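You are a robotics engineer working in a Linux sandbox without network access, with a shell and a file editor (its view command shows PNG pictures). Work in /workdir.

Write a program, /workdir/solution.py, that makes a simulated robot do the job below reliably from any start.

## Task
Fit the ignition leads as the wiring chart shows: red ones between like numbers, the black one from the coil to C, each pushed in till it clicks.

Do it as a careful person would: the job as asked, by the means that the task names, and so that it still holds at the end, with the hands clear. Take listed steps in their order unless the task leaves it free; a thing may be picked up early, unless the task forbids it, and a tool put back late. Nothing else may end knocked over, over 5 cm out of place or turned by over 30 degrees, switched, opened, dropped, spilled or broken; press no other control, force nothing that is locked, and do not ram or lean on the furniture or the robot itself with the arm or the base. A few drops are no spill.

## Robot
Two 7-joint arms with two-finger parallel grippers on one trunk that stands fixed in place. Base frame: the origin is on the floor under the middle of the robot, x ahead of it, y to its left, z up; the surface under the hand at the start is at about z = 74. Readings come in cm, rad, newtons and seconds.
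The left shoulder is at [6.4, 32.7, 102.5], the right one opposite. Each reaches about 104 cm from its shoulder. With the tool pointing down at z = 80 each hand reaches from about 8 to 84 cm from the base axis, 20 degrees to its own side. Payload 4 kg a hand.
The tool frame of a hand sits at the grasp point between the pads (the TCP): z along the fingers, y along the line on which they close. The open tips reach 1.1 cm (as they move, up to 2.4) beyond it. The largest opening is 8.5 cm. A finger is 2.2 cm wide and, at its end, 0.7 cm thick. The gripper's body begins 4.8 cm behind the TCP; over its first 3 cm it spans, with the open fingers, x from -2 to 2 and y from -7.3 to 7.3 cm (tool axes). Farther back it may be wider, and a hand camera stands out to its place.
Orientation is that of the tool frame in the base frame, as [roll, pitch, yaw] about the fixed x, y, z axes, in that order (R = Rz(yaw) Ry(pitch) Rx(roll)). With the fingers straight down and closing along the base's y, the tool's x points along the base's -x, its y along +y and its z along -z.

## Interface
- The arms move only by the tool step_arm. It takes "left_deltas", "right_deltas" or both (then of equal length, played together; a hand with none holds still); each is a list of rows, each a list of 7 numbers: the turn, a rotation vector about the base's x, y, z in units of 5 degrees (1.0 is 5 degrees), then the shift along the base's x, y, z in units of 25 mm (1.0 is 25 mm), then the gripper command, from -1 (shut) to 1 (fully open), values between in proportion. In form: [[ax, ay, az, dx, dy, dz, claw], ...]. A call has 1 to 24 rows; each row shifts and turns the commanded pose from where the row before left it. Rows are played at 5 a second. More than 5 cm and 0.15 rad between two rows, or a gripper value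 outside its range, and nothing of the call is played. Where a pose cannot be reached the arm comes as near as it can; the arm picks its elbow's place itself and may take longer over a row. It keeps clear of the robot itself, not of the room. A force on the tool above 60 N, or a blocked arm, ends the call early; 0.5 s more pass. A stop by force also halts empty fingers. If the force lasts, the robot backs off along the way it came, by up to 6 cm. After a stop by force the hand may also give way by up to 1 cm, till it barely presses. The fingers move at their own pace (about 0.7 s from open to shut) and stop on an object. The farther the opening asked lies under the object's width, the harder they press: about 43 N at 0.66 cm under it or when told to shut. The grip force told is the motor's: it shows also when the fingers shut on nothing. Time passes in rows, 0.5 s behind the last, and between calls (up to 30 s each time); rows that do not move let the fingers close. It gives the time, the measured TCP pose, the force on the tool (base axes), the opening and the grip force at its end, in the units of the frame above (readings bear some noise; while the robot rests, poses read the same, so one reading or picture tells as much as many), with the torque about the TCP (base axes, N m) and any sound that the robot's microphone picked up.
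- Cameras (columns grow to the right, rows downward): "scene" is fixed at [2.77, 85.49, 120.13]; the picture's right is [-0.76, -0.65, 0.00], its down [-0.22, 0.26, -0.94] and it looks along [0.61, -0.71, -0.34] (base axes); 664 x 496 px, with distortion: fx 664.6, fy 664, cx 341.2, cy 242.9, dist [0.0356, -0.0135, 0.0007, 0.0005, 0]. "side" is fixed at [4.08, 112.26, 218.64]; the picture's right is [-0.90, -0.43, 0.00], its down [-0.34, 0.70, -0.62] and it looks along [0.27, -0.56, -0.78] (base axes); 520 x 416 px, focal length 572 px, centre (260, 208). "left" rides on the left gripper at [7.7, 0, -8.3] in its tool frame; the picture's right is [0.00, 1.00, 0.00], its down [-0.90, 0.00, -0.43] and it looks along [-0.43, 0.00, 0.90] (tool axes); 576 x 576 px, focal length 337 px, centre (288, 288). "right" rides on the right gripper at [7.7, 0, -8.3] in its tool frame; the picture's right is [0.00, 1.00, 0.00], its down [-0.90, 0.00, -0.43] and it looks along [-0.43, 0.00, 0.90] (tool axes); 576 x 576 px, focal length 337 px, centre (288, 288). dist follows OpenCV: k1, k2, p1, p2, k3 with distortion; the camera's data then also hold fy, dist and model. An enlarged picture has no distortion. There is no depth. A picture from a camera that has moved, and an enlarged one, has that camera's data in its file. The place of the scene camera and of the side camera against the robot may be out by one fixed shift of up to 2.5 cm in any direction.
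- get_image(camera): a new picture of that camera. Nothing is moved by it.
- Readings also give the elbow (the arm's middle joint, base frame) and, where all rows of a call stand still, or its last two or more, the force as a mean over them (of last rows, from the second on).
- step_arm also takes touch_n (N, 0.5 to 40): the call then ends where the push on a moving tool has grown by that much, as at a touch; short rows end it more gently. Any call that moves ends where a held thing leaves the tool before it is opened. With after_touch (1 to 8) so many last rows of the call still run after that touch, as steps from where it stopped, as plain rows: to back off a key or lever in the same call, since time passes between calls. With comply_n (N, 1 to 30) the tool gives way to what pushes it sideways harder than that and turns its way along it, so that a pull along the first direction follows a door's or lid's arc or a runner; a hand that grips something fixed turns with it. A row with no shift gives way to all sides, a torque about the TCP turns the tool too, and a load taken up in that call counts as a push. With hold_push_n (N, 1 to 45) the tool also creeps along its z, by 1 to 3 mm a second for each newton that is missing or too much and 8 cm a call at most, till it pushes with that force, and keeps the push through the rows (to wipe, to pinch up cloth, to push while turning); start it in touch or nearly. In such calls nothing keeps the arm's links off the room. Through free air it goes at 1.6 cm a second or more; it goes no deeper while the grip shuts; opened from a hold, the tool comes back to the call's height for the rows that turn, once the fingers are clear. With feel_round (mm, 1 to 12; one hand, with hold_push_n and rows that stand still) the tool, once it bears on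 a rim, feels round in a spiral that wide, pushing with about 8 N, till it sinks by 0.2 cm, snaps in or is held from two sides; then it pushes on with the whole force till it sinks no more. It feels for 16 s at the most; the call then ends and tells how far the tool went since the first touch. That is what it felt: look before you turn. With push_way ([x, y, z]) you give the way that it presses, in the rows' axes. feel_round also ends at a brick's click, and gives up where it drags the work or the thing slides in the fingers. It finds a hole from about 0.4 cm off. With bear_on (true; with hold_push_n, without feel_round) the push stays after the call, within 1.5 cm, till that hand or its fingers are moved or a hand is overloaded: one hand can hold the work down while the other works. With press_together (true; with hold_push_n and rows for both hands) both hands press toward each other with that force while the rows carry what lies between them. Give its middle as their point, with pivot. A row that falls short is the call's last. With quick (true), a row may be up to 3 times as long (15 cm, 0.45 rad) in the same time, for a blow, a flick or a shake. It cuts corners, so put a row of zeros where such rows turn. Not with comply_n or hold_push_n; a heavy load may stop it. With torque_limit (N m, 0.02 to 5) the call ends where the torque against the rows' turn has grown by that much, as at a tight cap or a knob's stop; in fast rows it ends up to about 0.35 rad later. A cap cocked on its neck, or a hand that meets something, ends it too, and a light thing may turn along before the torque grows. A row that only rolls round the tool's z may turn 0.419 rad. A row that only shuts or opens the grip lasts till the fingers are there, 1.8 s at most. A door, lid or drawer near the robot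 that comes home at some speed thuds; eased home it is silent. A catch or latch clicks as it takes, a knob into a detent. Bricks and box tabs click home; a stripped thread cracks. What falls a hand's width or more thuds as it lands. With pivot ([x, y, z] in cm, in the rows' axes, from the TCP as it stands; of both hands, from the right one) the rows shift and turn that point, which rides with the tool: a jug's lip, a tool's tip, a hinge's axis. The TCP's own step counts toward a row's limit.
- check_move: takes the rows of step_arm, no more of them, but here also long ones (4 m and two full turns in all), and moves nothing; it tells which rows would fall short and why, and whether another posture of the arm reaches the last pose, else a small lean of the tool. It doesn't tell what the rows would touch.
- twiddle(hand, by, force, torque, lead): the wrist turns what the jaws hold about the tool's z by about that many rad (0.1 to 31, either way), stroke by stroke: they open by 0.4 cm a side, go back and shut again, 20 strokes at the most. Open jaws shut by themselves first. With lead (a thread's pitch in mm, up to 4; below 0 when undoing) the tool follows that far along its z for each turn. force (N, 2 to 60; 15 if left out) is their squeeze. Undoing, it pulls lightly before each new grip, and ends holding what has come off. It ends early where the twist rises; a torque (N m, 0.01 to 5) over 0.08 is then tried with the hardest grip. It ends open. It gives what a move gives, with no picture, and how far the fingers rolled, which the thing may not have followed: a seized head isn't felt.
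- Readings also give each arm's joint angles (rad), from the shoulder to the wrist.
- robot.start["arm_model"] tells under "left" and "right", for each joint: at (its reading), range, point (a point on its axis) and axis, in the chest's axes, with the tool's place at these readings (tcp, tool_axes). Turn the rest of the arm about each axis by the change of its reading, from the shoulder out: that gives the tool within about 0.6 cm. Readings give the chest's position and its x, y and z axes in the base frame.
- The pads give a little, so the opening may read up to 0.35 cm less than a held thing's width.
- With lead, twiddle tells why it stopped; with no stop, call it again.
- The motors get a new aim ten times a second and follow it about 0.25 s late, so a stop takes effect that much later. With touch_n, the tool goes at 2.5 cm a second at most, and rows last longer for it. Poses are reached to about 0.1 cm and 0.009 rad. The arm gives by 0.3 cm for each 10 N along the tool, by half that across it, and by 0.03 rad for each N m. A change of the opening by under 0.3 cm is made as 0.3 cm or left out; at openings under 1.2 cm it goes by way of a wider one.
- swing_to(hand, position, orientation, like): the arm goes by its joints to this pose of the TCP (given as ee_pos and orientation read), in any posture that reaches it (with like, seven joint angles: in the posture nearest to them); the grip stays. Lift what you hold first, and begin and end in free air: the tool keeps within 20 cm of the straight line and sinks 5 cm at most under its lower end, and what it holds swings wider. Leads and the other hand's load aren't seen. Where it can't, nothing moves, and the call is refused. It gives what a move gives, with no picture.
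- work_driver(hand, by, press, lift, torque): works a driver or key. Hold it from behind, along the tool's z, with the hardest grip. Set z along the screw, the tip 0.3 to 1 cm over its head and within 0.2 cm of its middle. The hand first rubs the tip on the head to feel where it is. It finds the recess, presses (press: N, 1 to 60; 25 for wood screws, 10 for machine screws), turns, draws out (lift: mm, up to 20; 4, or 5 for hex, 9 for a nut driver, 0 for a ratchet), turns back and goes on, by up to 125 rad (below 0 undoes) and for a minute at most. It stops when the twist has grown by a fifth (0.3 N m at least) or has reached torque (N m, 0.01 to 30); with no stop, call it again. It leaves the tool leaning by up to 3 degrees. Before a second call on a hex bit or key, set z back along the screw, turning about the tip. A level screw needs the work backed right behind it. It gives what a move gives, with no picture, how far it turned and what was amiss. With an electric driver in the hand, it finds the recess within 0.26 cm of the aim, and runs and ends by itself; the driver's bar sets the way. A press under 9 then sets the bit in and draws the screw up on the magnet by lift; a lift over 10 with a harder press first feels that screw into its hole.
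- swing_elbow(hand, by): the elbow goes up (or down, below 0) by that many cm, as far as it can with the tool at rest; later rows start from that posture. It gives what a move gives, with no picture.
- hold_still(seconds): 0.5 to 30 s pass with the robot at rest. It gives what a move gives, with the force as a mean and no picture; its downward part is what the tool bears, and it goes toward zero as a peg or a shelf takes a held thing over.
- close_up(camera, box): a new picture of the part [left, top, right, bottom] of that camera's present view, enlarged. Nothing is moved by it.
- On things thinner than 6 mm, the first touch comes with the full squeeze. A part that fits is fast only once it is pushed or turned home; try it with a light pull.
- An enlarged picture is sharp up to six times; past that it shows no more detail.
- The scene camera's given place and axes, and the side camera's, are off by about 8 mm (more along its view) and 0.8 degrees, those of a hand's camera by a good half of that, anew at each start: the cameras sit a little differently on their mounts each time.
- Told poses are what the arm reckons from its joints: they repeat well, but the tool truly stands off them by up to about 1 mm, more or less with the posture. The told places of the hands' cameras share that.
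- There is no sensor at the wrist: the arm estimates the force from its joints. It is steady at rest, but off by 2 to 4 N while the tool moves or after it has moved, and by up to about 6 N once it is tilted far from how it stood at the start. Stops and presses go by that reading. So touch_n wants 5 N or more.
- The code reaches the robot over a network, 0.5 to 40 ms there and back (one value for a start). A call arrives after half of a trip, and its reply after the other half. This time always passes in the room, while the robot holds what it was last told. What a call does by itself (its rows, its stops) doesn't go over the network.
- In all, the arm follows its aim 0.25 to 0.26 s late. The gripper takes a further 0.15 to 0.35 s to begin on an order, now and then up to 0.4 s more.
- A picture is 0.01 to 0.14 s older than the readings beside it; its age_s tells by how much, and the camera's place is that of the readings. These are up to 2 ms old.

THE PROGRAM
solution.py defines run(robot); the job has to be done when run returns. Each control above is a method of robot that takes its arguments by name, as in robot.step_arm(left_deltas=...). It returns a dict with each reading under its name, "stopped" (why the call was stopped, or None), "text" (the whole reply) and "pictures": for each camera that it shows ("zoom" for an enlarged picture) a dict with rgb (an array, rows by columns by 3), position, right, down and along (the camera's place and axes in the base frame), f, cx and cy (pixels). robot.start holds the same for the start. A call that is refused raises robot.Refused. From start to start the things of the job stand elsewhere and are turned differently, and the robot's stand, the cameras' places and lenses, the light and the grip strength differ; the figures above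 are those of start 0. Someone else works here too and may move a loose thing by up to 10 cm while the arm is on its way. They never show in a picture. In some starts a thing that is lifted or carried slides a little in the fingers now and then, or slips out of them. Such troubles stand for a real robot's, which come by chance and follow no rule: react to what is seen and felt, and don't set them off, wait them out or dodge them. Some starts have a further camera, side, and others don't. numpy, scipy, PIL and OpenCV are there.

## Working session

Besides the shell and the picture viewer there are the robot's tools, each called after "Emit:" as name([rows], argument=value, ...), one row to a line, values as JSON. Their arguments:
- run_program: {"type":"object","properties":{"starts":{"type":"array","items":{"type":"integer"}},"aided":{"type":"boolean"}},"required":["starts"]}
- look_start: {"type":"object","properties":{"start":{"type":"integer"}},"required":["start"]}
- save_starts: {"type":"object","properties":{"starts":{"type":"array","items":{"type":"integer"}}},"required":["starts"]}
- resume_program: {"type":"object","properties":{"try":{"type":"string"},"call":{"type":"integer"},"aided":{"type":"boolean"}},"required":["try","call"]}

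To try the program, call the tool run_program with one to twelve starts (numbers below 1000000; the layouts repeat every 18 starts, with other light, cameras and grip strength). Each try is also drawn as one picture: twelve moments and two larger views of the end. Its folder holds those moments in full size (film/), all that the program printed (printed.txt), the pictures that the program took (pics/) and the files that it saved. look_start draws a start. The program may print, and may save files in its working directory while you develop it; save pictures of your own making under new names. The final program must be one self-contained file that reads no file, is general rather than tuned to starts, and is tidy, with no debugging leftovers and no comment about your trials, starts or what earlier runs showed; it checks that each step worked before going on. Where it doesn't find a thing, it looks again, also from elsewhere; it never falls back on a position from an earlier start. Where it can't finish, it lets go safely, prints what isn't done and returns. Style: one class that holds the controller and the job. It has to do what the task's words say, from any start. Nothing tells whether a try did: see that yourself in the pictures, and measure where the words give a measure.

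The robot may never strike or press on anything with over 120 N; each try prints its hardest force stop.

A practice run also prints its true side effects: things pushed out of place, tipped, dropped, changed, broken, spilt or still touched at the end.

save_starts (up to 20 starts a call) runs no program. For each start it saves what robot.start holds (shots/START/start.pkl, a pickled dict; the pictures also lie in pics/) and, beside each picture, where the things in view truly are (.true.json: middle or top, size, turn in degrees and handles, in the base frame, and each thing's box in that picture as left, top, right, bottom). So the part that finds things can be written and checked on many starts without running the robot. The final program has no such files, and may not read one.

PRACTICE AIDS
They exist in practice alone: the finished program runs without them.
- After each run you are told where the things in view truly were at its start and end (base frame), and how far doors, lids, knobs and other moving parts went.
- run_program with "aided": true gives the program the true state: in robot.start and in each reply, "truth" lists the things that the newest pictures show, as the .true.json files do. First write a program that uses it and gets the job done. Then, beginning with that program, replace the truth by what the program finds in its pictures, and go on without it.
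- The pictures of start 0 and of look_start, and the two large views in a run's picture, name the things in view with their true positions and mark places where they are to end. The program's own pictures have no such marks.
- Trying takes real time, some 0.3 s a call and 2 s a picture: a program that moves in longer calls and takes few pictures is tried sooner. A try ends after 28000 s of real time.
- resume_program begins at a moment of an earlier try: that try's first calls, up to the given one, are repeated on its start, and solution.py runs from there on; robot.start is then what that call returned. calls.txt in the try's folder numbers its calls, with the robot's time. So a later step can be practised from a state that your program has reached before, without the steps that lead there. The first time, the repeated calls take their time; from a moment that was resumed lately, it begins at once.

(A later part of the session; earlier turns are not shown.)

```bash
cd /workdir && wc -l core.py tail.py && cat tail.py && cat lg.sh mk.sh
```

```text
 1209 core.py
   75 tail.py
 1284 total


import pickle,traceback,time,functools
np.set_printoptions(precision=2,suppress=True,linewidth=250)
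LOG=open('log.txt','w'); DEV={'n':0,'truth':[]}
def log(*a): print(*a,file=LOG,flush=True)
def pk(v): return dict(v._replace(rgb=np.clip(v.rgb,0,255).astype(np.uint8))._asdict())
def bs(b):
    if b is None: return 'None'
    return f"{'L' if b.shape==LONG else 'S' if b.colour==RED else 'K'}{b.at} y{np.degrees(yaw_of(b.way)):.0f} p{np.degrees(np.arcsin(b.way[2])):.0f}"
def tboots(T):
    out=[]
    for t in T:
        if 'boot' in t['name']:
            u=heading(np.radians(t['yaw']+90),np.radians(t['tilt']-90)); sh=LONG if 'long' in t['name'] else SHORT
            out.append(Boot(sh,RED if 'red' in t['name'] else BLACK,np.array(t['centre'])+u*(sh.body-sh.nose)/2,u))
    return out
def tnear(p):
    T=tboots(DEV['truth']); return min(T,key=lambda t:norm(t.at-p)) if T else None
def nm(s): return s.part[0]+'%d'%abs(round(s.y))
class Spy:
    def __init__(s,r): s.r=r; s.start=r.start; s.Refused=r.Refused
    def __getattr__(s,k):
        def f(**kw):
            o=getattr(s.r,k)(**kw); DEV['n']+=1
            if 'truth' in o and k!='step_arm': DEV['truth']=o['truth']
            if k in('step_arm','swing_to'):
                x=[l[:90] for l in o['text'].split('\n') if l and not l.startswith(('left_','right_','chest','t:')) and 'joints allow' not in l and 'snap' not in l and 'no touch' not in l]
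                if x or o['stopped']: log('      !',DEV['n'],o['t'],x or o['stopped'],[(h,o[h+'_ee_pos'],o[h+'_contact_force'],o[h+'_width']) for h in HANDS if h+'_deltas' in kw])
            return o
        return f
_fit=fit_boot
def fit_boot(*a,**k):
    r=_fit(*a,**k); DEV.setdefault('q',[]).append(round(float(r[1]),2)); return r
def qs(): q=DEV.get('q'); DEV['q']=[]; return q
class Dev(LeadFitter):
    def at(s): return f"[{DEV['n']} t{s.state['t']:.0f}]"
    def measure_sockets(s):
        o=s.origin; super().measure_sockets(); log('board',o,s.origin,'%.2f'%np.degrees(yaw_of(s.axes[:,0])),[nm(a)+nm(b) for a,b in s.wiring],[s.mount[h]*[1,1,1,57,57,57] for h in HANDS])
    def loose_boots(s,views):
        s.views=views; s.boots=super().loose_boots(views); return s.boots
    def survey(s,v):
        super().survey(v); T=tboots(DEV['truth'])
        log(s.at(),'survey',v,'boots',len(s.boots),'leads',len(s.leads),'seated',len(s.seated))
        pickle.dump(dict(views=[pk(v) for v in s.views],origin=s.origin,axes=s.axes,seated=[k.y for k in s.seated],truth=DEV['truth']),open(f"s{DEV['n']:04d}.pkl",'wb'))
        c=s.at_board(-14,-16,-4.6); im=np.hstack([laid_flat(v,v.rgb,c,-s.axes[:,1],-s.axes[:,0],52,.1)[290:750,k*520:k*520+520] for k,v in enumerate(s.views)])
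        im=np.clip(im[...,::-1],0,255).astype(np.uint8).copy(); f=lambda P:np.round(((c-P)@s.axes)[:,1::-1]/.1+[520,230]).astype(np.int32)
        for i,l in enumerate(s.leads): cv2.polylines(im,[f(points_of(l))],False,[(255,255,255),(0,255,0),(255,0,0),(0,255,255),(255,255,0)][i],1)
        for p in s.fitted_paths.values(): cv2.polylines(im,[f(p)],False,(255,0,255),1)
        for b in s.boots: cv2.circle(im,tuple(f(b.at[None])[0].tolist()),3,(0,255,0),-1)
        cv2.putText(im,str(DEV['n']),(5,25),0,.8,(0,255,0),2); cv2.imwrite(f"s{DEV['n']:04d}.jpg",im)
    def plan(s):
        P=super().plan(); l,p=P[0]
        log(s.at(),'plan',nm(p[0]),nm(p[1]),bs(l.boots[0]),bs(l.boots[1]),'crowd',np.array([crowding(waist_of(b),b.way,*s.obstacles(l)) for b in l.boots]),'under %.1f'%sum(lies_under(l,o) for o in s.leads if o is not l)); return P
    def tow(s,l,e,a): log('  ',s.at(),'TOW',bs(l.boots[e]),a); return super().tow(l,e,a)
    def pick(s,h,l,e):
        b=l.boots[e]; qs(); r=super().pick(h,l,e); log('  ',s.at(),'pick',h,'OK' if r else 'FAILED',bs(getattr(s,'insp',None)),qs(),'w',s.state[h+'_width'],s.state[h+'_grasp_force'],'z',s.pose(h)[0][2],'true',bs(tnear(b.at))); return r
    def inspect(s,h,b): s.insp=super().inspect(h,b); return s.insp
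    def lay_down(s,h,l,spot): log('  ',s.at(),'LAY',h,s.pose(h)[0],bs(spot)); return super().lay_down(h,l,spot)
    def check_grip(s,h,v):
        qs(); b0=s.held[h]; r=super().check_grip(h,v); p,F=s.pose(h); t=tnear(p)
        log('    ',s.at(),'grip','ok' if r else 'BAD',bs(b0),'->',bs(s.held[h]),qs(),'true',t and bs(t._replace(at=(t.at-p)@F,way=t.way@F))); return r
    def push(s,h,hole,*a):
        s.tr=[]; s.ph=(h,hole,s.held[h]); r=super().push(h,hole,*a); s.ph=None
        log('    ',s.at(),'push','ok' if r else 'MISSED','hole',s.in_board(hole),'maxF %.0f'%max(-x[1][0] for x in s.tr),'end',s.tr[-1][0],s.tr[-1][1],' '.join('%.1f:%.0f'%(x[0][0],-x[1][0]) for x in s.tr)); return r
    ph=None
    def play(s,*a,**k):
        r=super().play(*a,**k)
        if s.ph: h,hole,b=s.ph; p,F=s.pose(h); s.tr.append((p+F@tip_of(b)-hole,s.force(h)))
        return r
def run(robot):
    d=Dev(Spy(robot))
    try: d.run()
    except Exception: log(traceback.format_exc()); print('CRASH')
    log(d.at(),'END seated',len(d.seated))
# anomalies of a run: sh lg.sh 012 [maxlines]
for d in /workdir/runs/$1*; do echo "== $(basename $d)"; grep -E 'FAILED|BAD|MISSED|LAY|TOW|!|END|survey [1-9]|Error|line [0-9]|under (0\.[3-9]|[1-9])' $d/log.txt | sed 's/  */ /g' | cut -c1-${3:-170} | (head -${2:-14}); done
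cd /workdir; cat core.py tail.py > solution.py; python3 -m pyflakes core.py 2>/dev/null; python3 -c "import ast;ast.parse(open('solution.py').read())"
```

```bash
cd /workdir && sed -n 1,520p core.py
```

```text
"""Fits five ignition leads to an engine board, with two arms and their hand cameras.

Lengths are in cm, in the base frame. A hand's frame has x the way a held boot points and z up
along the fingers. The board's frame has its origin in the mouth of the distributor's leftmost
socket, x into the sockets and z up.
"""
from collections import namedtuple
from itertools import combinations, permutations

import cv2
import numpy as np
from scipy.ndimage import gaussian_filter1d
from scipy.optimize import least_squares, linear_sum_assignment
from scipy.spatial.distance import cdist
from scipy.spatial.transform import Rotation

View = namedtuple("View", "rgb eye axes f centre")
Shape = namedtuple("Shape", "body nose nose_radius hole_radius")
Boot = namedtuple("Boot", "shape colour at way")  # at: where the nose leaves the body
Lead = namedtuple("Lead", "boots sockets path glow")  # sockets: known once one end is in
Socket = namedtuple("Socket", "part shape y")

HANDS = ("left", "right")
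OTHER = {"left": "right", "right": "left"}
OUTWARD = {"left": 1, "right": -1}
SHOULDER = {"left": np.array([6.4, 32.7]), "right": np.array([6.4, -32.7])}
TOOL_TO_HAND = np.diag([-1.0, 1.0, -1.0])
WORK_POSTURE = [-0.5, 0.7, -1.1, 1.6, -2.54, -1.4, -0.84]
UP = np.array([0.0, 0.0, 1.0])

SHORT = Shape(3.0, 1.3, 0.4, 0.42)
LONG = Shape(4.6, 2.0, 0.6, 0.64)
BOOT_RADIUS = 0.85
CABLE_RADIUS = 0.33
BLACK, BRASS, RED, WOOD = range(4)
CABLE_LENGTH = {BLACK: 31.7, RED: 38.3}
WOOD_RGB = np.array([170, 130, 92], np.float32)

BENCH = 74.0
SOCKET_HEIGHT = 5.0
BOARD_MIDDLE, BOARD_HALF_LENGTH = -14.3, 29.3
COIL = Socket("coil", SHORT, 10.7)
DISTRIBUTOR = [Socket("distributor", SHORT, -3.0 * i) for i in range(5)]
HEAD = [Socket("head", LONG, -20.2 - 6.0 * i) for i in range(4)]
LABELS = {"distributor": (1.6, 2.13, 1.86), "head": (0.7, 2.5, 1.94)}  # behind, above, size

GRIP_BEHIND = {SHORT: 1.5, LONG: 1.9}  # the grasp point, from the boot's front shoulder
GRIP_ABOVE = 1.8  # and from its axis
PICK_OPENING = 2.7
RELEASE_OPENING = 2.05
HANDS_APART = 17.5
CARRY_HEIGHT = 7.0  # of the grasp point over the sockets
HARDEST_PUSH = 52.0


# ---------------------------------------------------------------- geometry

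def norm(v):
    return np.linalg.norm(v, axis=-1)


def unit(v):
    return v / np.maximum(norm(v), 1e-9)[..., None]


def ramp(x, zero, one):
    return np.clip((x - zero) / (one - zero), 0, 1)


def soften(residual):
    """Residuals whose squares grow only slowly for outliers."""
    return np.sign(residual) * np.sqrt(np.log1p(residual ** 2))


def heading(yaw, pitch=0.0):
    yaw, pitch = np.broadcast_arrays(yaw, pitch)
    return np.stack([np.cos(yaw) * np.cos(pitch), np.sin(yaw) * np.cos(pitch), np.sin(pitch)], -1)


def yaw_of(way):
    return np.arctan2(way[1], way[0])


def frame_along(way):
    side = unit(np.cross(UP, way))
    return np.stack([way, side, np.cross(way, side)], -1)


def circle(count):
    return heading(np.arange(count) * 2 * np.pi / count)


def grid(*axes):
    return np.stack(np.meshgrid(*axes, indexing="ij"), -1).reshape(-1, len(axes)).astype(float)


def tail_of(boot):
    return boot.at - boot.shape.body * boot.way


def tip_of(boot):
    return boot.at + boot.shape.nose * boot.way


def waist_of(boot):
    """Where the boot is held."""
    return boot.at - GRIP_BEHIND[boot.shape] * boot.way


def spine_of(boot):
    return np.linspace(tail_of(boot), tip_of(boot), 9)


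def placed(boot, points):
    return boot.at + points @ frame_along(boot.way).T


# ---------------------------------------------------------------- pictures

def project(view, points):
    local = (points - view.eye) @ view.axes
    return local[..., :2] / np.maximum(local[..., 2:], 1e-3) * view.f + view.centre


def on_level(view, pixels, z):
    """Where the rays through these pixels meet the level plane at height z."""
    rays = np.c_[(pixels - view.centre) / view.f, np.ones(len(pixels))] @ view.axes.T
    return view.eye + rays * (z - view.eye[2]) / np.minimum(rays[:, 2:], -1e-3)


def sample(image, pixels, outside=0.0):
    """The image's values at an array of pixel positions."""
    flat = np.clip(pixels, -9, 9999).reshape(-1, 2).astype(np.float32)
    sheet = np.resize(flat, (len(flat) // 1024 + 1, 1024, 2))
    values = cv2.remap(image, sheet, None, cv2.INTER_LINEAR, borderValue=(outside,) * 4)
    channels = image.shape[2:]
    return values.reshape((-1,) + channels)[:len(flat)].reshape(pixels.shape[:-1] + channels)


def laid_flat(view, image, centre, across, down, half_size, step):
    """The image resampled on a square of the plane through centre."""
    ticks = np.arange(-round(half_size / step), round(half_size / step) + 1) * step
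    points = centre + ticks[:, None, None] * down + ticks[None, :, None] * across
    return sample(image, project(view, points))


def remounted(view, error):
    """The view with its camera shifted and turned in its own axes."""
    return view._replace(eye=view.eye + view.axes @ error[:3],
                         axes=view.axes @ Rotation.from_rotvec(error[3:]).as_matrix())


def seen_from(view, origin, frame):
    return view._replace(eye=(view.eye - origin) @ frame, axes=frame.T @ view.axes)


def edge_offsets(image, pixels, normals, reach):
    """The distance along each normal to the strongest step in colour, and that step's size."""
    ticks = np.arange(-reach - 3, reach + 3.01, 0.5)
    profiles = sample(image, pixels[:, None] + ticks[:, None] * normals[:, None], np.nan)
    slope = gaussian_filter1d(np.atleast_3d(profiles), 2, axis=1, order=1, mode="nearest")
    slope = np.nan_to_num(norm(slope))
    peak = np.argmax(slope[:, 6:-6] * (1 - 0.3 * (ticks[6:-6] / reach) ** 2), 1) + 6
    before, top, after = (slope[np.arange(len(peak)), peak + i] for i in (-1, 0, 1))
    fine = (before - after) / np.minimum(before - 2 * top + after, -1e-9)
    return ticks[peak] + 0.25 * np.clip(fine, -1, 1), top


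def materials(view):
    """For black rubber, brass, red cable and wood, a map of how much each pixel looks like it."""
    r, g, b = cv2.split(cv2.GaussianBlur(view.rgb, (0, 0), 0.8) + 1)
    warmth = ramp((r - b) / (r + b), 0.09, 0.2)
    light = np.median(np.append(r[warmth == 1][::50], WOOD_RGB[0]))
    return ((1 - warmth) * ramp(r / light, 0.85, 0.65) * ramp(g / r, 1.3, 1.1),
            ramp((g - b) / (g + b), 0.22, 0.32),
            ramp((r - g) / (r + g), 0.22, 0.46),
            warmth)


def mount_error(view):
    """A hand camera's error on its mount, from a view of the open pads in the tool's frame."""
    points, tangents = [], []
    for side in (-1, 1):
        for start, end, count in (([-1.1, 0, -2.35], [-1.1, 0, 0.5], 16), ([-0.6, 0, 1.1], [0.6, 0, 1.1], 10)):
            edge = (np.linspace(start, end, count) + [0, 4.265, 0]) * [1, side, 1]
            points.append(edge)
            tangents.append(np.gradient(project(view, edge), axis=0))
    points = np.concatenate(points)
    normals = unit(np.concatenate(tangents))[:, ::-1] * [1, -1]

    across = np.arange(-1.3, 1.31, 0.06)
    shifts = grid(across, across, np.arange(-1.8, 1.81, 0.15))
    pixels = project(view, points - (shifts @ view.axes.T)[:, None])
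    shade = cv2.GaussianBlur(np.log(view.rgb[..., 0] + 40), (0, 0), 0.75)
    contrast = abs(sample(shade, pixels + 1.5 * normals) - sample(shade, pixels - 1.5 * normals))
    error = np.r_[shifts[np.argmax(np.minimum(contrast, 0.3).mean(1))], 0, 0, 0]

    for reach in (4, 2, 2):
        pixels = project(remounted(view, error), points)
        offsets, strength = edge_offsets(view.rgb, pixels, normals, reach)

        def residuals(guess):
            moved = np.sum((project(remounted(view, guess), points) - pixels) * normals, 1)
            return np.r_[soften((moved - offsets) * ramp(strength, 0, 4) / 0.4), guess[3:] / 0.004]

        error = least_squares(residuals, error, x_scale=[1, 1, 1, 0.02, 0.02, 0.02]).x
    return error


# ---------------------------------------------------------------- the board

def green_points(view):
    """The points of the green board that this view shows."""
    r, g, b = cv2.split(cv2.GaussianBlur(view.rgb, (0, 0), 1))
    green = ((g > 1.3 * r + 5) & (g > 0.95 * b)).astype(np.uint8)
    rows, columns = np.nonzero(cv2.morphologyEx(green, cv2.MORPH_OPEN, np.ones((3, 3))))
    return on_level(view, np.c_[columns, rows], BENCH + 0.8)


def find_hole(view, near, side, radius, reach):
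    """The middle of a dark round mouth within reach (across, up) of near, and how clear it is."""
    step = 0.025
    shade = np.log(view.rgb[..., 1:].mean(2) + 15)
    flat = cv2.GaussianBlur(laid_flat(view, shade, near, side, UP, max(reach) + radius + 0.3, step), (0, 0), 1)
    middle = len(flat) // 2
    ring = circle(24)[:, :2]
    centres = middle + grid(*(np.arange(-limit, limit, 0.04) for limit in reach))[:, None] / step
    rise = (sample(flat, centres + ring * (radius + 0.06) / step)
            - sample(flat, centres + ring * (radius - 0.1) / step))
    scores = np.clip(rise, -0.5, 0.3).mean(1) / 0.3
    centre = centres[np.argmax(scores), 0]
    offsets, _ = edge_offsets(flat, centre + ring * radius / step, ring, 4)
    fine = least_squares(lambda x: ring @ x[:2] + x[2] - offsets, np.zeros(3), loss="soft_l1").x
    across, up = (centre + fine[:2] - middle) * step
    return near + across * side + up * UP, scores.max()


def label_of(view, hole, axes, part):
    """The label above a socket, upright, with a margin round it."""
    behind, above, size = LABELS[part]
    return laid_flat(view, view.rgb[..., 1], hole + axes @ [behind, 0, above], -axes[:, 1], -UP, 0.65 * size, size / 40)


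def label_match(one, other):
    return cv2.matchTemplate(one, other[9:-9, 12:-12], cv2.TM_CCOEFF_NORMED).max()


# ---------------------------------------------------------------- boots

def likeness(view, maps, shape, at, way):
    """How well boots at these places match the picture (up to 1), and their cables' colours."""
    side = unit(np.cross(way, view.eye - at))

    def share(material, along, across):
        t, s = grid(along, across).T[..., None]
        return sample(maps[material], project(view, at[:, None] + t * way[:, None] + s * side[:, None])).mean(1)

    barrel = np.linspace(0.6 - shape.body, -0.2, 5)
    behind = -shape.body - np.array([0.6, 1.0, 1.5])
    width = [-0.55, 0, 0.55]
    body = share(BLACK, barrel, width) + np.minimum(0.35, 0.8 * share(RED, barrel, width))
    spill = (share(BLACK, barrel, [-1.2, 1.2]) + share(BLACK, behind + 0.3, [-0.85, 0.85])
             + share(BLACK, [shape.nose - 0.5, shape.nose], [-0.9, 0.9])
             + share(BLACK, [shape.nose + 0.8], [-0.3, 0.3])) / 4
    red = share(RED, behind, [0])
    if shape == SHORT:
        nose, black = share(BRASS, [0.8, 1.1], [-0.15, 0.15]), share(BLACK, behind, [0])
    else:
        nose, black = share(BLACK, [0.7, 1.2, 1.7], [-0.3, 0.3]), 0
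    score = (body * (1 - spill)) ** 2 * (0.25 + 0.75 * nose) * (0.15 + 0.85 * np.maximum(red, black))
    return score, np.where(red >= black, RED, BLACK)


def distinct(found):
    """Of scored boots that overlap, only the best; best first."""
    found = sorted(found, key=lambda item: -item[0])
    middles = np.array([(tail_of(boot) + tip_of(boot)) / 2 for _, boot in found])
    free = np.ones(len(found), bool)
    kept = []
    for i, (score, boot) in enumerate(found):
        if free[i]:
            kept.append((score, boot))
            free &= cdist(middles, spine_of(boot)[1:-1]).min(1) > 1.4
    return kept


def spot_boots(view, level, allowed):
    """Scored boots that the view shows at about this height, at places that allowed accepts."""
    maps = materials(view)
    dark = (maps[BLACK] > 0.5).astype(np.uint8)
    rows, columns = np.nonzero(dark)
    points = on_level(view, np.c_[columns, rows], level)
    scale = (points - view.eye) @ view.axes[:, 2] / view.f
    solid = (maps[BLACK] + maps[RED] > 0.3).astype(np.uint8)
    thickness = cv2.distanceTransform(cv2.morphologyEx(solid, cv2.MORPH_CLOSE, np.ones((3, 3))), cv2.DIST_L2, 3)
    points = points[(thickness[rows, columns] * scale > 0.55) & allowed(points)]
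    points = np.unique(np.round(points / 0.2), axis=0) * 0.2
    points[:, 2] = level
    points = points[sample(maps[WOOD], project(view, points[:, None] + 2.5 * circle(12))).mean(1) > 0.5]

    ways = np.tile(circle(48), (len(points), 1))
    points = np.repeat(points, 48, 0)
    found = []
    for shape in (SHORT, LONG):
        at = points + 0.4 * shape.body * ways
        scores, colours = likeness(view, maps, shape, at, ways)
        found += [(scores[i], Boot(shape, colours[i], at[i], ways[i])) for i in np.nonzero(scores > 0.15)[0]]
    return distinct(found)


def outline(view, boot):
    """Points of the boot's outline in its own frame, and the outline's normals in the picture."""
    body, nose, nose_radius, _ = boot.shape
    ring = circle(48)[:, :2]
    spacing = 0.1 * view.f / norm(boot.at - view.eye)
    parts = []
    for sections in ([(-body, 0.5), (0.8 - body, BOOT_RADIUS), (0, BOOT_RADIUS)],
                     [(0, nose_radius), (nose - 0.12, nose_radius), (nose, nose_radius - 0.1)],
                     [(-body - 2, CABLE_RADIUS), (-body, CABLE_RADIUS)]):
        solid = np.concatenate([np.c_[np.full(len(ring), t), radius * ring] for t, radius in sections])
        pixels = project(view, placed(boot, solid)).astype(np.float32)
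        hull = cv2.convexHull(pixels, returnPoints=False)[:, 0]
        hull = np.r_[hull, hull[0]]
        sides = np.diff(pixels[hull], axis=0)
        run_up = np.r_[0, np.cumsum(norm(sides))]
        ticks = np.arange(0, run_up[-1] - 0.1, spacing)
        points = np.stack([np.interp(ticks, run_up, values) for values in solid[hull].T], 1)
        normals = unit(sides[np.searchsorted(run_up, ticks, "right") - 1])[:, ::-1] * [1, -1]
        parts.append((pixels[hull], points, normals))

    shown = []
    for own, points, _ in parts[:2]:
        shown += [all(cv2.pointPolygonTest(hull, tuple(pixel), True) < -1 for hull, _, _ in parts if hull is not own)
                  for pixel in project(view, placed(boot, points))]
    from_behind = (view.eye - tail_of(boot)) @ boot.way < 0
    shown += list((parts[2][1][:, 0] > -body - 0.3) & from_behind & (boot.colour == RED))
    return tuple(np.concatenate([part[i] for part in parts])[shown] for i in (1, 2))


def fit_boot(views, boot, slack, visible=None):
    """The boot moved till its outline lies on the views' edges, and the share of it that does.

    slack is how far its x, y, z, yaw and pitch are likely to be out.
    """
    first = np.r_[boot.at, yaw_of(boot.way), np.arcsin(boot.way[2])]
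    shades = [np.log(view.rgb + 30) for view in views]

    def posed(pose):
        return boot._replace(at=pose[:3], way=heading(pose[3], pose[4]))

    def misses(pose):
        return np.concatenate([np.sum((project(view, placed(posed(pose), points)) - targets) * normals, 1) / scale
                               for view, points, normals, targets, scale in edges])

    pose = first
    for reach in (0.3, 0.15, 0.07):
        edges, weights = [], []
        for view, shade in zip(views, shades):
            points, normals = outline(view, posed(pose))
            if visible:
                keep = visible(placed(posed(pose), points))
                points, normals = points[keep], normals[keep]
            scale = view.f / norm(boot.at - view.eye)
            pixels = project(view, placed(posed(pose), points))
            offsets, strength = edge_offsets(shade, pixels, normals, int(np.clip(reach * scale, 2, 10)))
            edges.append((view, points, normals, pixels + offsets[:, None] * normals, np.sqrt(scale / 60)))
            weights.append(ramp(strength, 0, 0.04))
        weights = np.concatenate(weights)
        pose = least_squares(lambda x: np.r_[soften(misses(x)) * weights / 2, (x - first) / slack], pose).x
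    return posed(pose), np.mean(weights * (abs(misses(pose)) < 2))


# ---------------------------------------------------------------- cables

def cable_map(view, colour):
    """A map that is about 1 along the middle of cables of this colour."""
    material = materials(view)[colour]
    scale = view.f / (view.eye[2] - BENCH)
    if colour == BLACK:
        ridge = cv2.GaussianBlur(material, (0, 0), 0.12 * scale)
        return ridge * ramp(cv2.blur(material, (int(4 * scale),) * 2), 1.6, 0.5)
    glow = cv2.GaussianBlur(material * (view.rgb[..., 0] - view.rgb[..., 1]), (0, 0), 0.06 * scale)
    return glow / np.maximum(cv2.dilate(glow, np.ones((int(2 * scale),) * 2)), 70)


def trace(view, support, boot, ends, slack):
    """For each of ends, the cost and the path of the likeliest cable to it from boot."""
    beam, turns = 900, np.radians(np.arange(-33, 34, 3.0))
    length = CABLE_LENGTH[boot.colour]
    tails = np.array([tail_of(each) for each in [boot] + ends])
    start, *goals = on_level(view, project(view, tails), BENCH + CABLE_RADIUS)
    paths = start + np.linspace(-0.4, 0.4, 5)[:, None, None] * frame_along(boot.way)[:, 1]
    yaw, bend, cost = np.full(5, yaw_of(-boot.way)), np.zeros(5), np.zeros(5)
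    best = [(99.0, None)] * len(ends)
    for step in range(1, int(length) + 8):
        yaw = yaw[:, None] + turns
        ahead = paths[:, -1, None] + heading(yaw)
        seen = sum(sample(support, project(view, ahead - back * heading(yaw)), 0.6) for back in (0, 0.5)) / 2
        cost = (cost[:, None] + 3 * (1 - seen) ** 2 + 1.5 * turns ** 2 + 3 * (turns - bend[:, None]) ** 2).ravel()
        yaw, ahead = yaw.ravel(), ahead.reshape(-1, 3)
        order = np.argsort(cost)[:4 * beam]
        cells = np.round(np.c_[ahead[order, :2] / 0.2, yaw[order] / 0.09]) @ [1e6, 1e3, 1]
        keep = order[np.sort(np.unique(cells, return_index=True)[1])[:beam]]
        paths = np.concatenate([paths[keep // len(turns)], ahead[keep, None]], 1)
        yaw, bend, cost = yaw[keep], turns[keep % len(turns)], cost[keep]
        for i, (end, goal) in enumerate(zip(ends, goals)):
            total = (cost + 2 * norm(paths[:, -1] - goal) ** 2 + 12 * (1 - heading(yaw) @ end.way)
                     + ((step - length) / slack) ** 2)
            if total.min() < best[i][0]:
                best[i] = (total.min(), paths[np.argmin(total)])
    return best


def smooth(path):
    """The path with about five points to the cm."""
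    ticks = np.linspace(0, len(path) - 1, 5 * len(path))
    dense = np.stack([np.interp(ticks, np.arange(len(path)), values) for values in path.T], 1)
    return gaussian_filter1d(dense, 2, axis=0, mode="nearest")


def points_of(lead):
    return np.concatenate([spine_of(lead.boots[0])[::-1], lead.path, spine_of(lead.boots[1])])


def strain(one, other):
    """How far two boots lie from where the ends of one resting lead would."""
    apart = (tail_of(one) - tail_of(other)) @ frame_along(unit(one.way + other.way + 1e-6))
    return 3 * np.log1p((norm(apart - [0, 11.2, 0]) / 1.5) ** 2 + (norm(one.way - other.way) / 0.2) ** 2)


def shading(lead, point):
    """The cable's least brightness near the point, against its usual one there.

    A cable is shaded where another crosses over it. Where that can't be seen, the result lies
    between the two cases.
    """
    distance = norm(lead.path - point)
    if lead.boots[0].colour != RED or distance.min() > 0.9:
        return 0.85
    return lead.glow[distance < 2.5].min() / max(np.percentile(lead.glow[distance < 4], 70), 1)


def lies_under(lead, other):
    """How clearly the other lead lies across this one, from 0 to 1 for each crossing."""
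    points = points_of(lead)
    gaps = cdist(points[:, :2], points_of(other)[:, :2]).min(1)
    total = 0.0
    while gaps.min() < 0.3:
        point = points[np.argmin(gaps)]
        total += ramp(shading(other, point) - shading(lead, point), -0.05, 0.2)
        gaps[norm(points - point) < 4] = np.inf
    return total


def nearness(centre, way, points, along, across):
    """1 if any of the points is over a box round the centre, falling to 0 at 1 cm outside it."""
    offsets = abs((points - centre) @ frame_along(heading(yaw_of(way)))[:, :2]) - [along, across]
    return ramp(offsets.max(1).min(initial=9), 1.0, 0)


def crowding(centre, way, cables, plugs):
    """How much points of cables and of seated boots are in the way of a grasp: 1 and 2 at most."""
    return nearness(centre, way, cables, 1.3, 1.9) + 2 * nearness(centre, way, plugs, 1.2, 4.6)


class LeadFitter:
    """The robot's controller and the job."""

    def __init__(self, robot):
        self.robot = robot
        self.state = robot.start
        self.opening = dict.fromkeys(HANDS, 8.5)
        self.held = {}  # for each hand that holds a boot, that boot in the hand's frame
        self.clicked = False
        self.mount = {hand: np.zeros(6) for hand in HANDS}
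        self.tint = {hand: np.ones(3, np.float32) for hand in HANDS}
        self.camera = {}
        self.origin, self.axes = None, np.eye(3)
        self.wiring = []
        self.seated = set()
        self.leads = []
        self.fitted_paths = {}
        self.misses = []  # the places where a boot could not be taken
        self.cleared = 0  # how many boots were moved aside for the lead that comes next

    # ------------------------------------------------------------ arms

    def pose(self, hand):
        turn = Rotation.from_euler("xyz", self.state[hand + "_orientation"]).as_matrix()
        return np.array(self.state[hand + "_ee_pos"]), turn @ TOOL_TO_HAND

    def force(self, hand):
        return np.array(self.state[hand + "_contact_force"])

    def reaches(self, hand, point, margin=0.0):
        return 24.5 + margin < norm(point[:2] - SHOULDER[hand]) < 70.5 - margin

    def row(self, hand, shift=(0, 0, 0), turn=(0, 0, 0)):
        return np.r_[np.degrees(turn) / 5, np.divide(shift, 2.5), self.opening[hand] / 4.25 - 1].tolist()

    def rows(self, goals, stride):
        """The rows that take the hands straight to their goals, at most stride cm at a time."""
        ways = {}
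        for hand, (position, frame) in goals.items():
            here, turned = self.pose(hand)
            ways[hand] = position - here, Rotation.from_matrix(frame @ turned.T).as_rotvec()
        count = 1 + int(max(max(norm(shift) / stride, norm(turn) / 0.12) for shift, turn in ways.values()))
        return {hand: [self.row(hand, shift / count, turn / count)] * count for hand, (shift, turn) in ways.items()}

    def play(self, rows, **options):
        """Plays the rows, and notes clicks and boots that have left the fingers."""
        for first in range(0, max(map(len, rows.values())), 24):
            deltas = {hand + "_deltas": own[first:first + 24] for hand, own in rows.items()}
            self.state = self.robot.step_arm(**deltas, **options)
            sounds = [line for line in self.state["text"].splitlines() if line.startswith("heard")]
            self.clicked |= any("snap" in line or "click" in line for line in sounds)
            self.held = {hand: boot for hand, boot in self.held.items() if self.state[hand + "_width"] > 0.3}
            if self.state["stopped"] or "out of reach" in self.state["text"]:
                break
```

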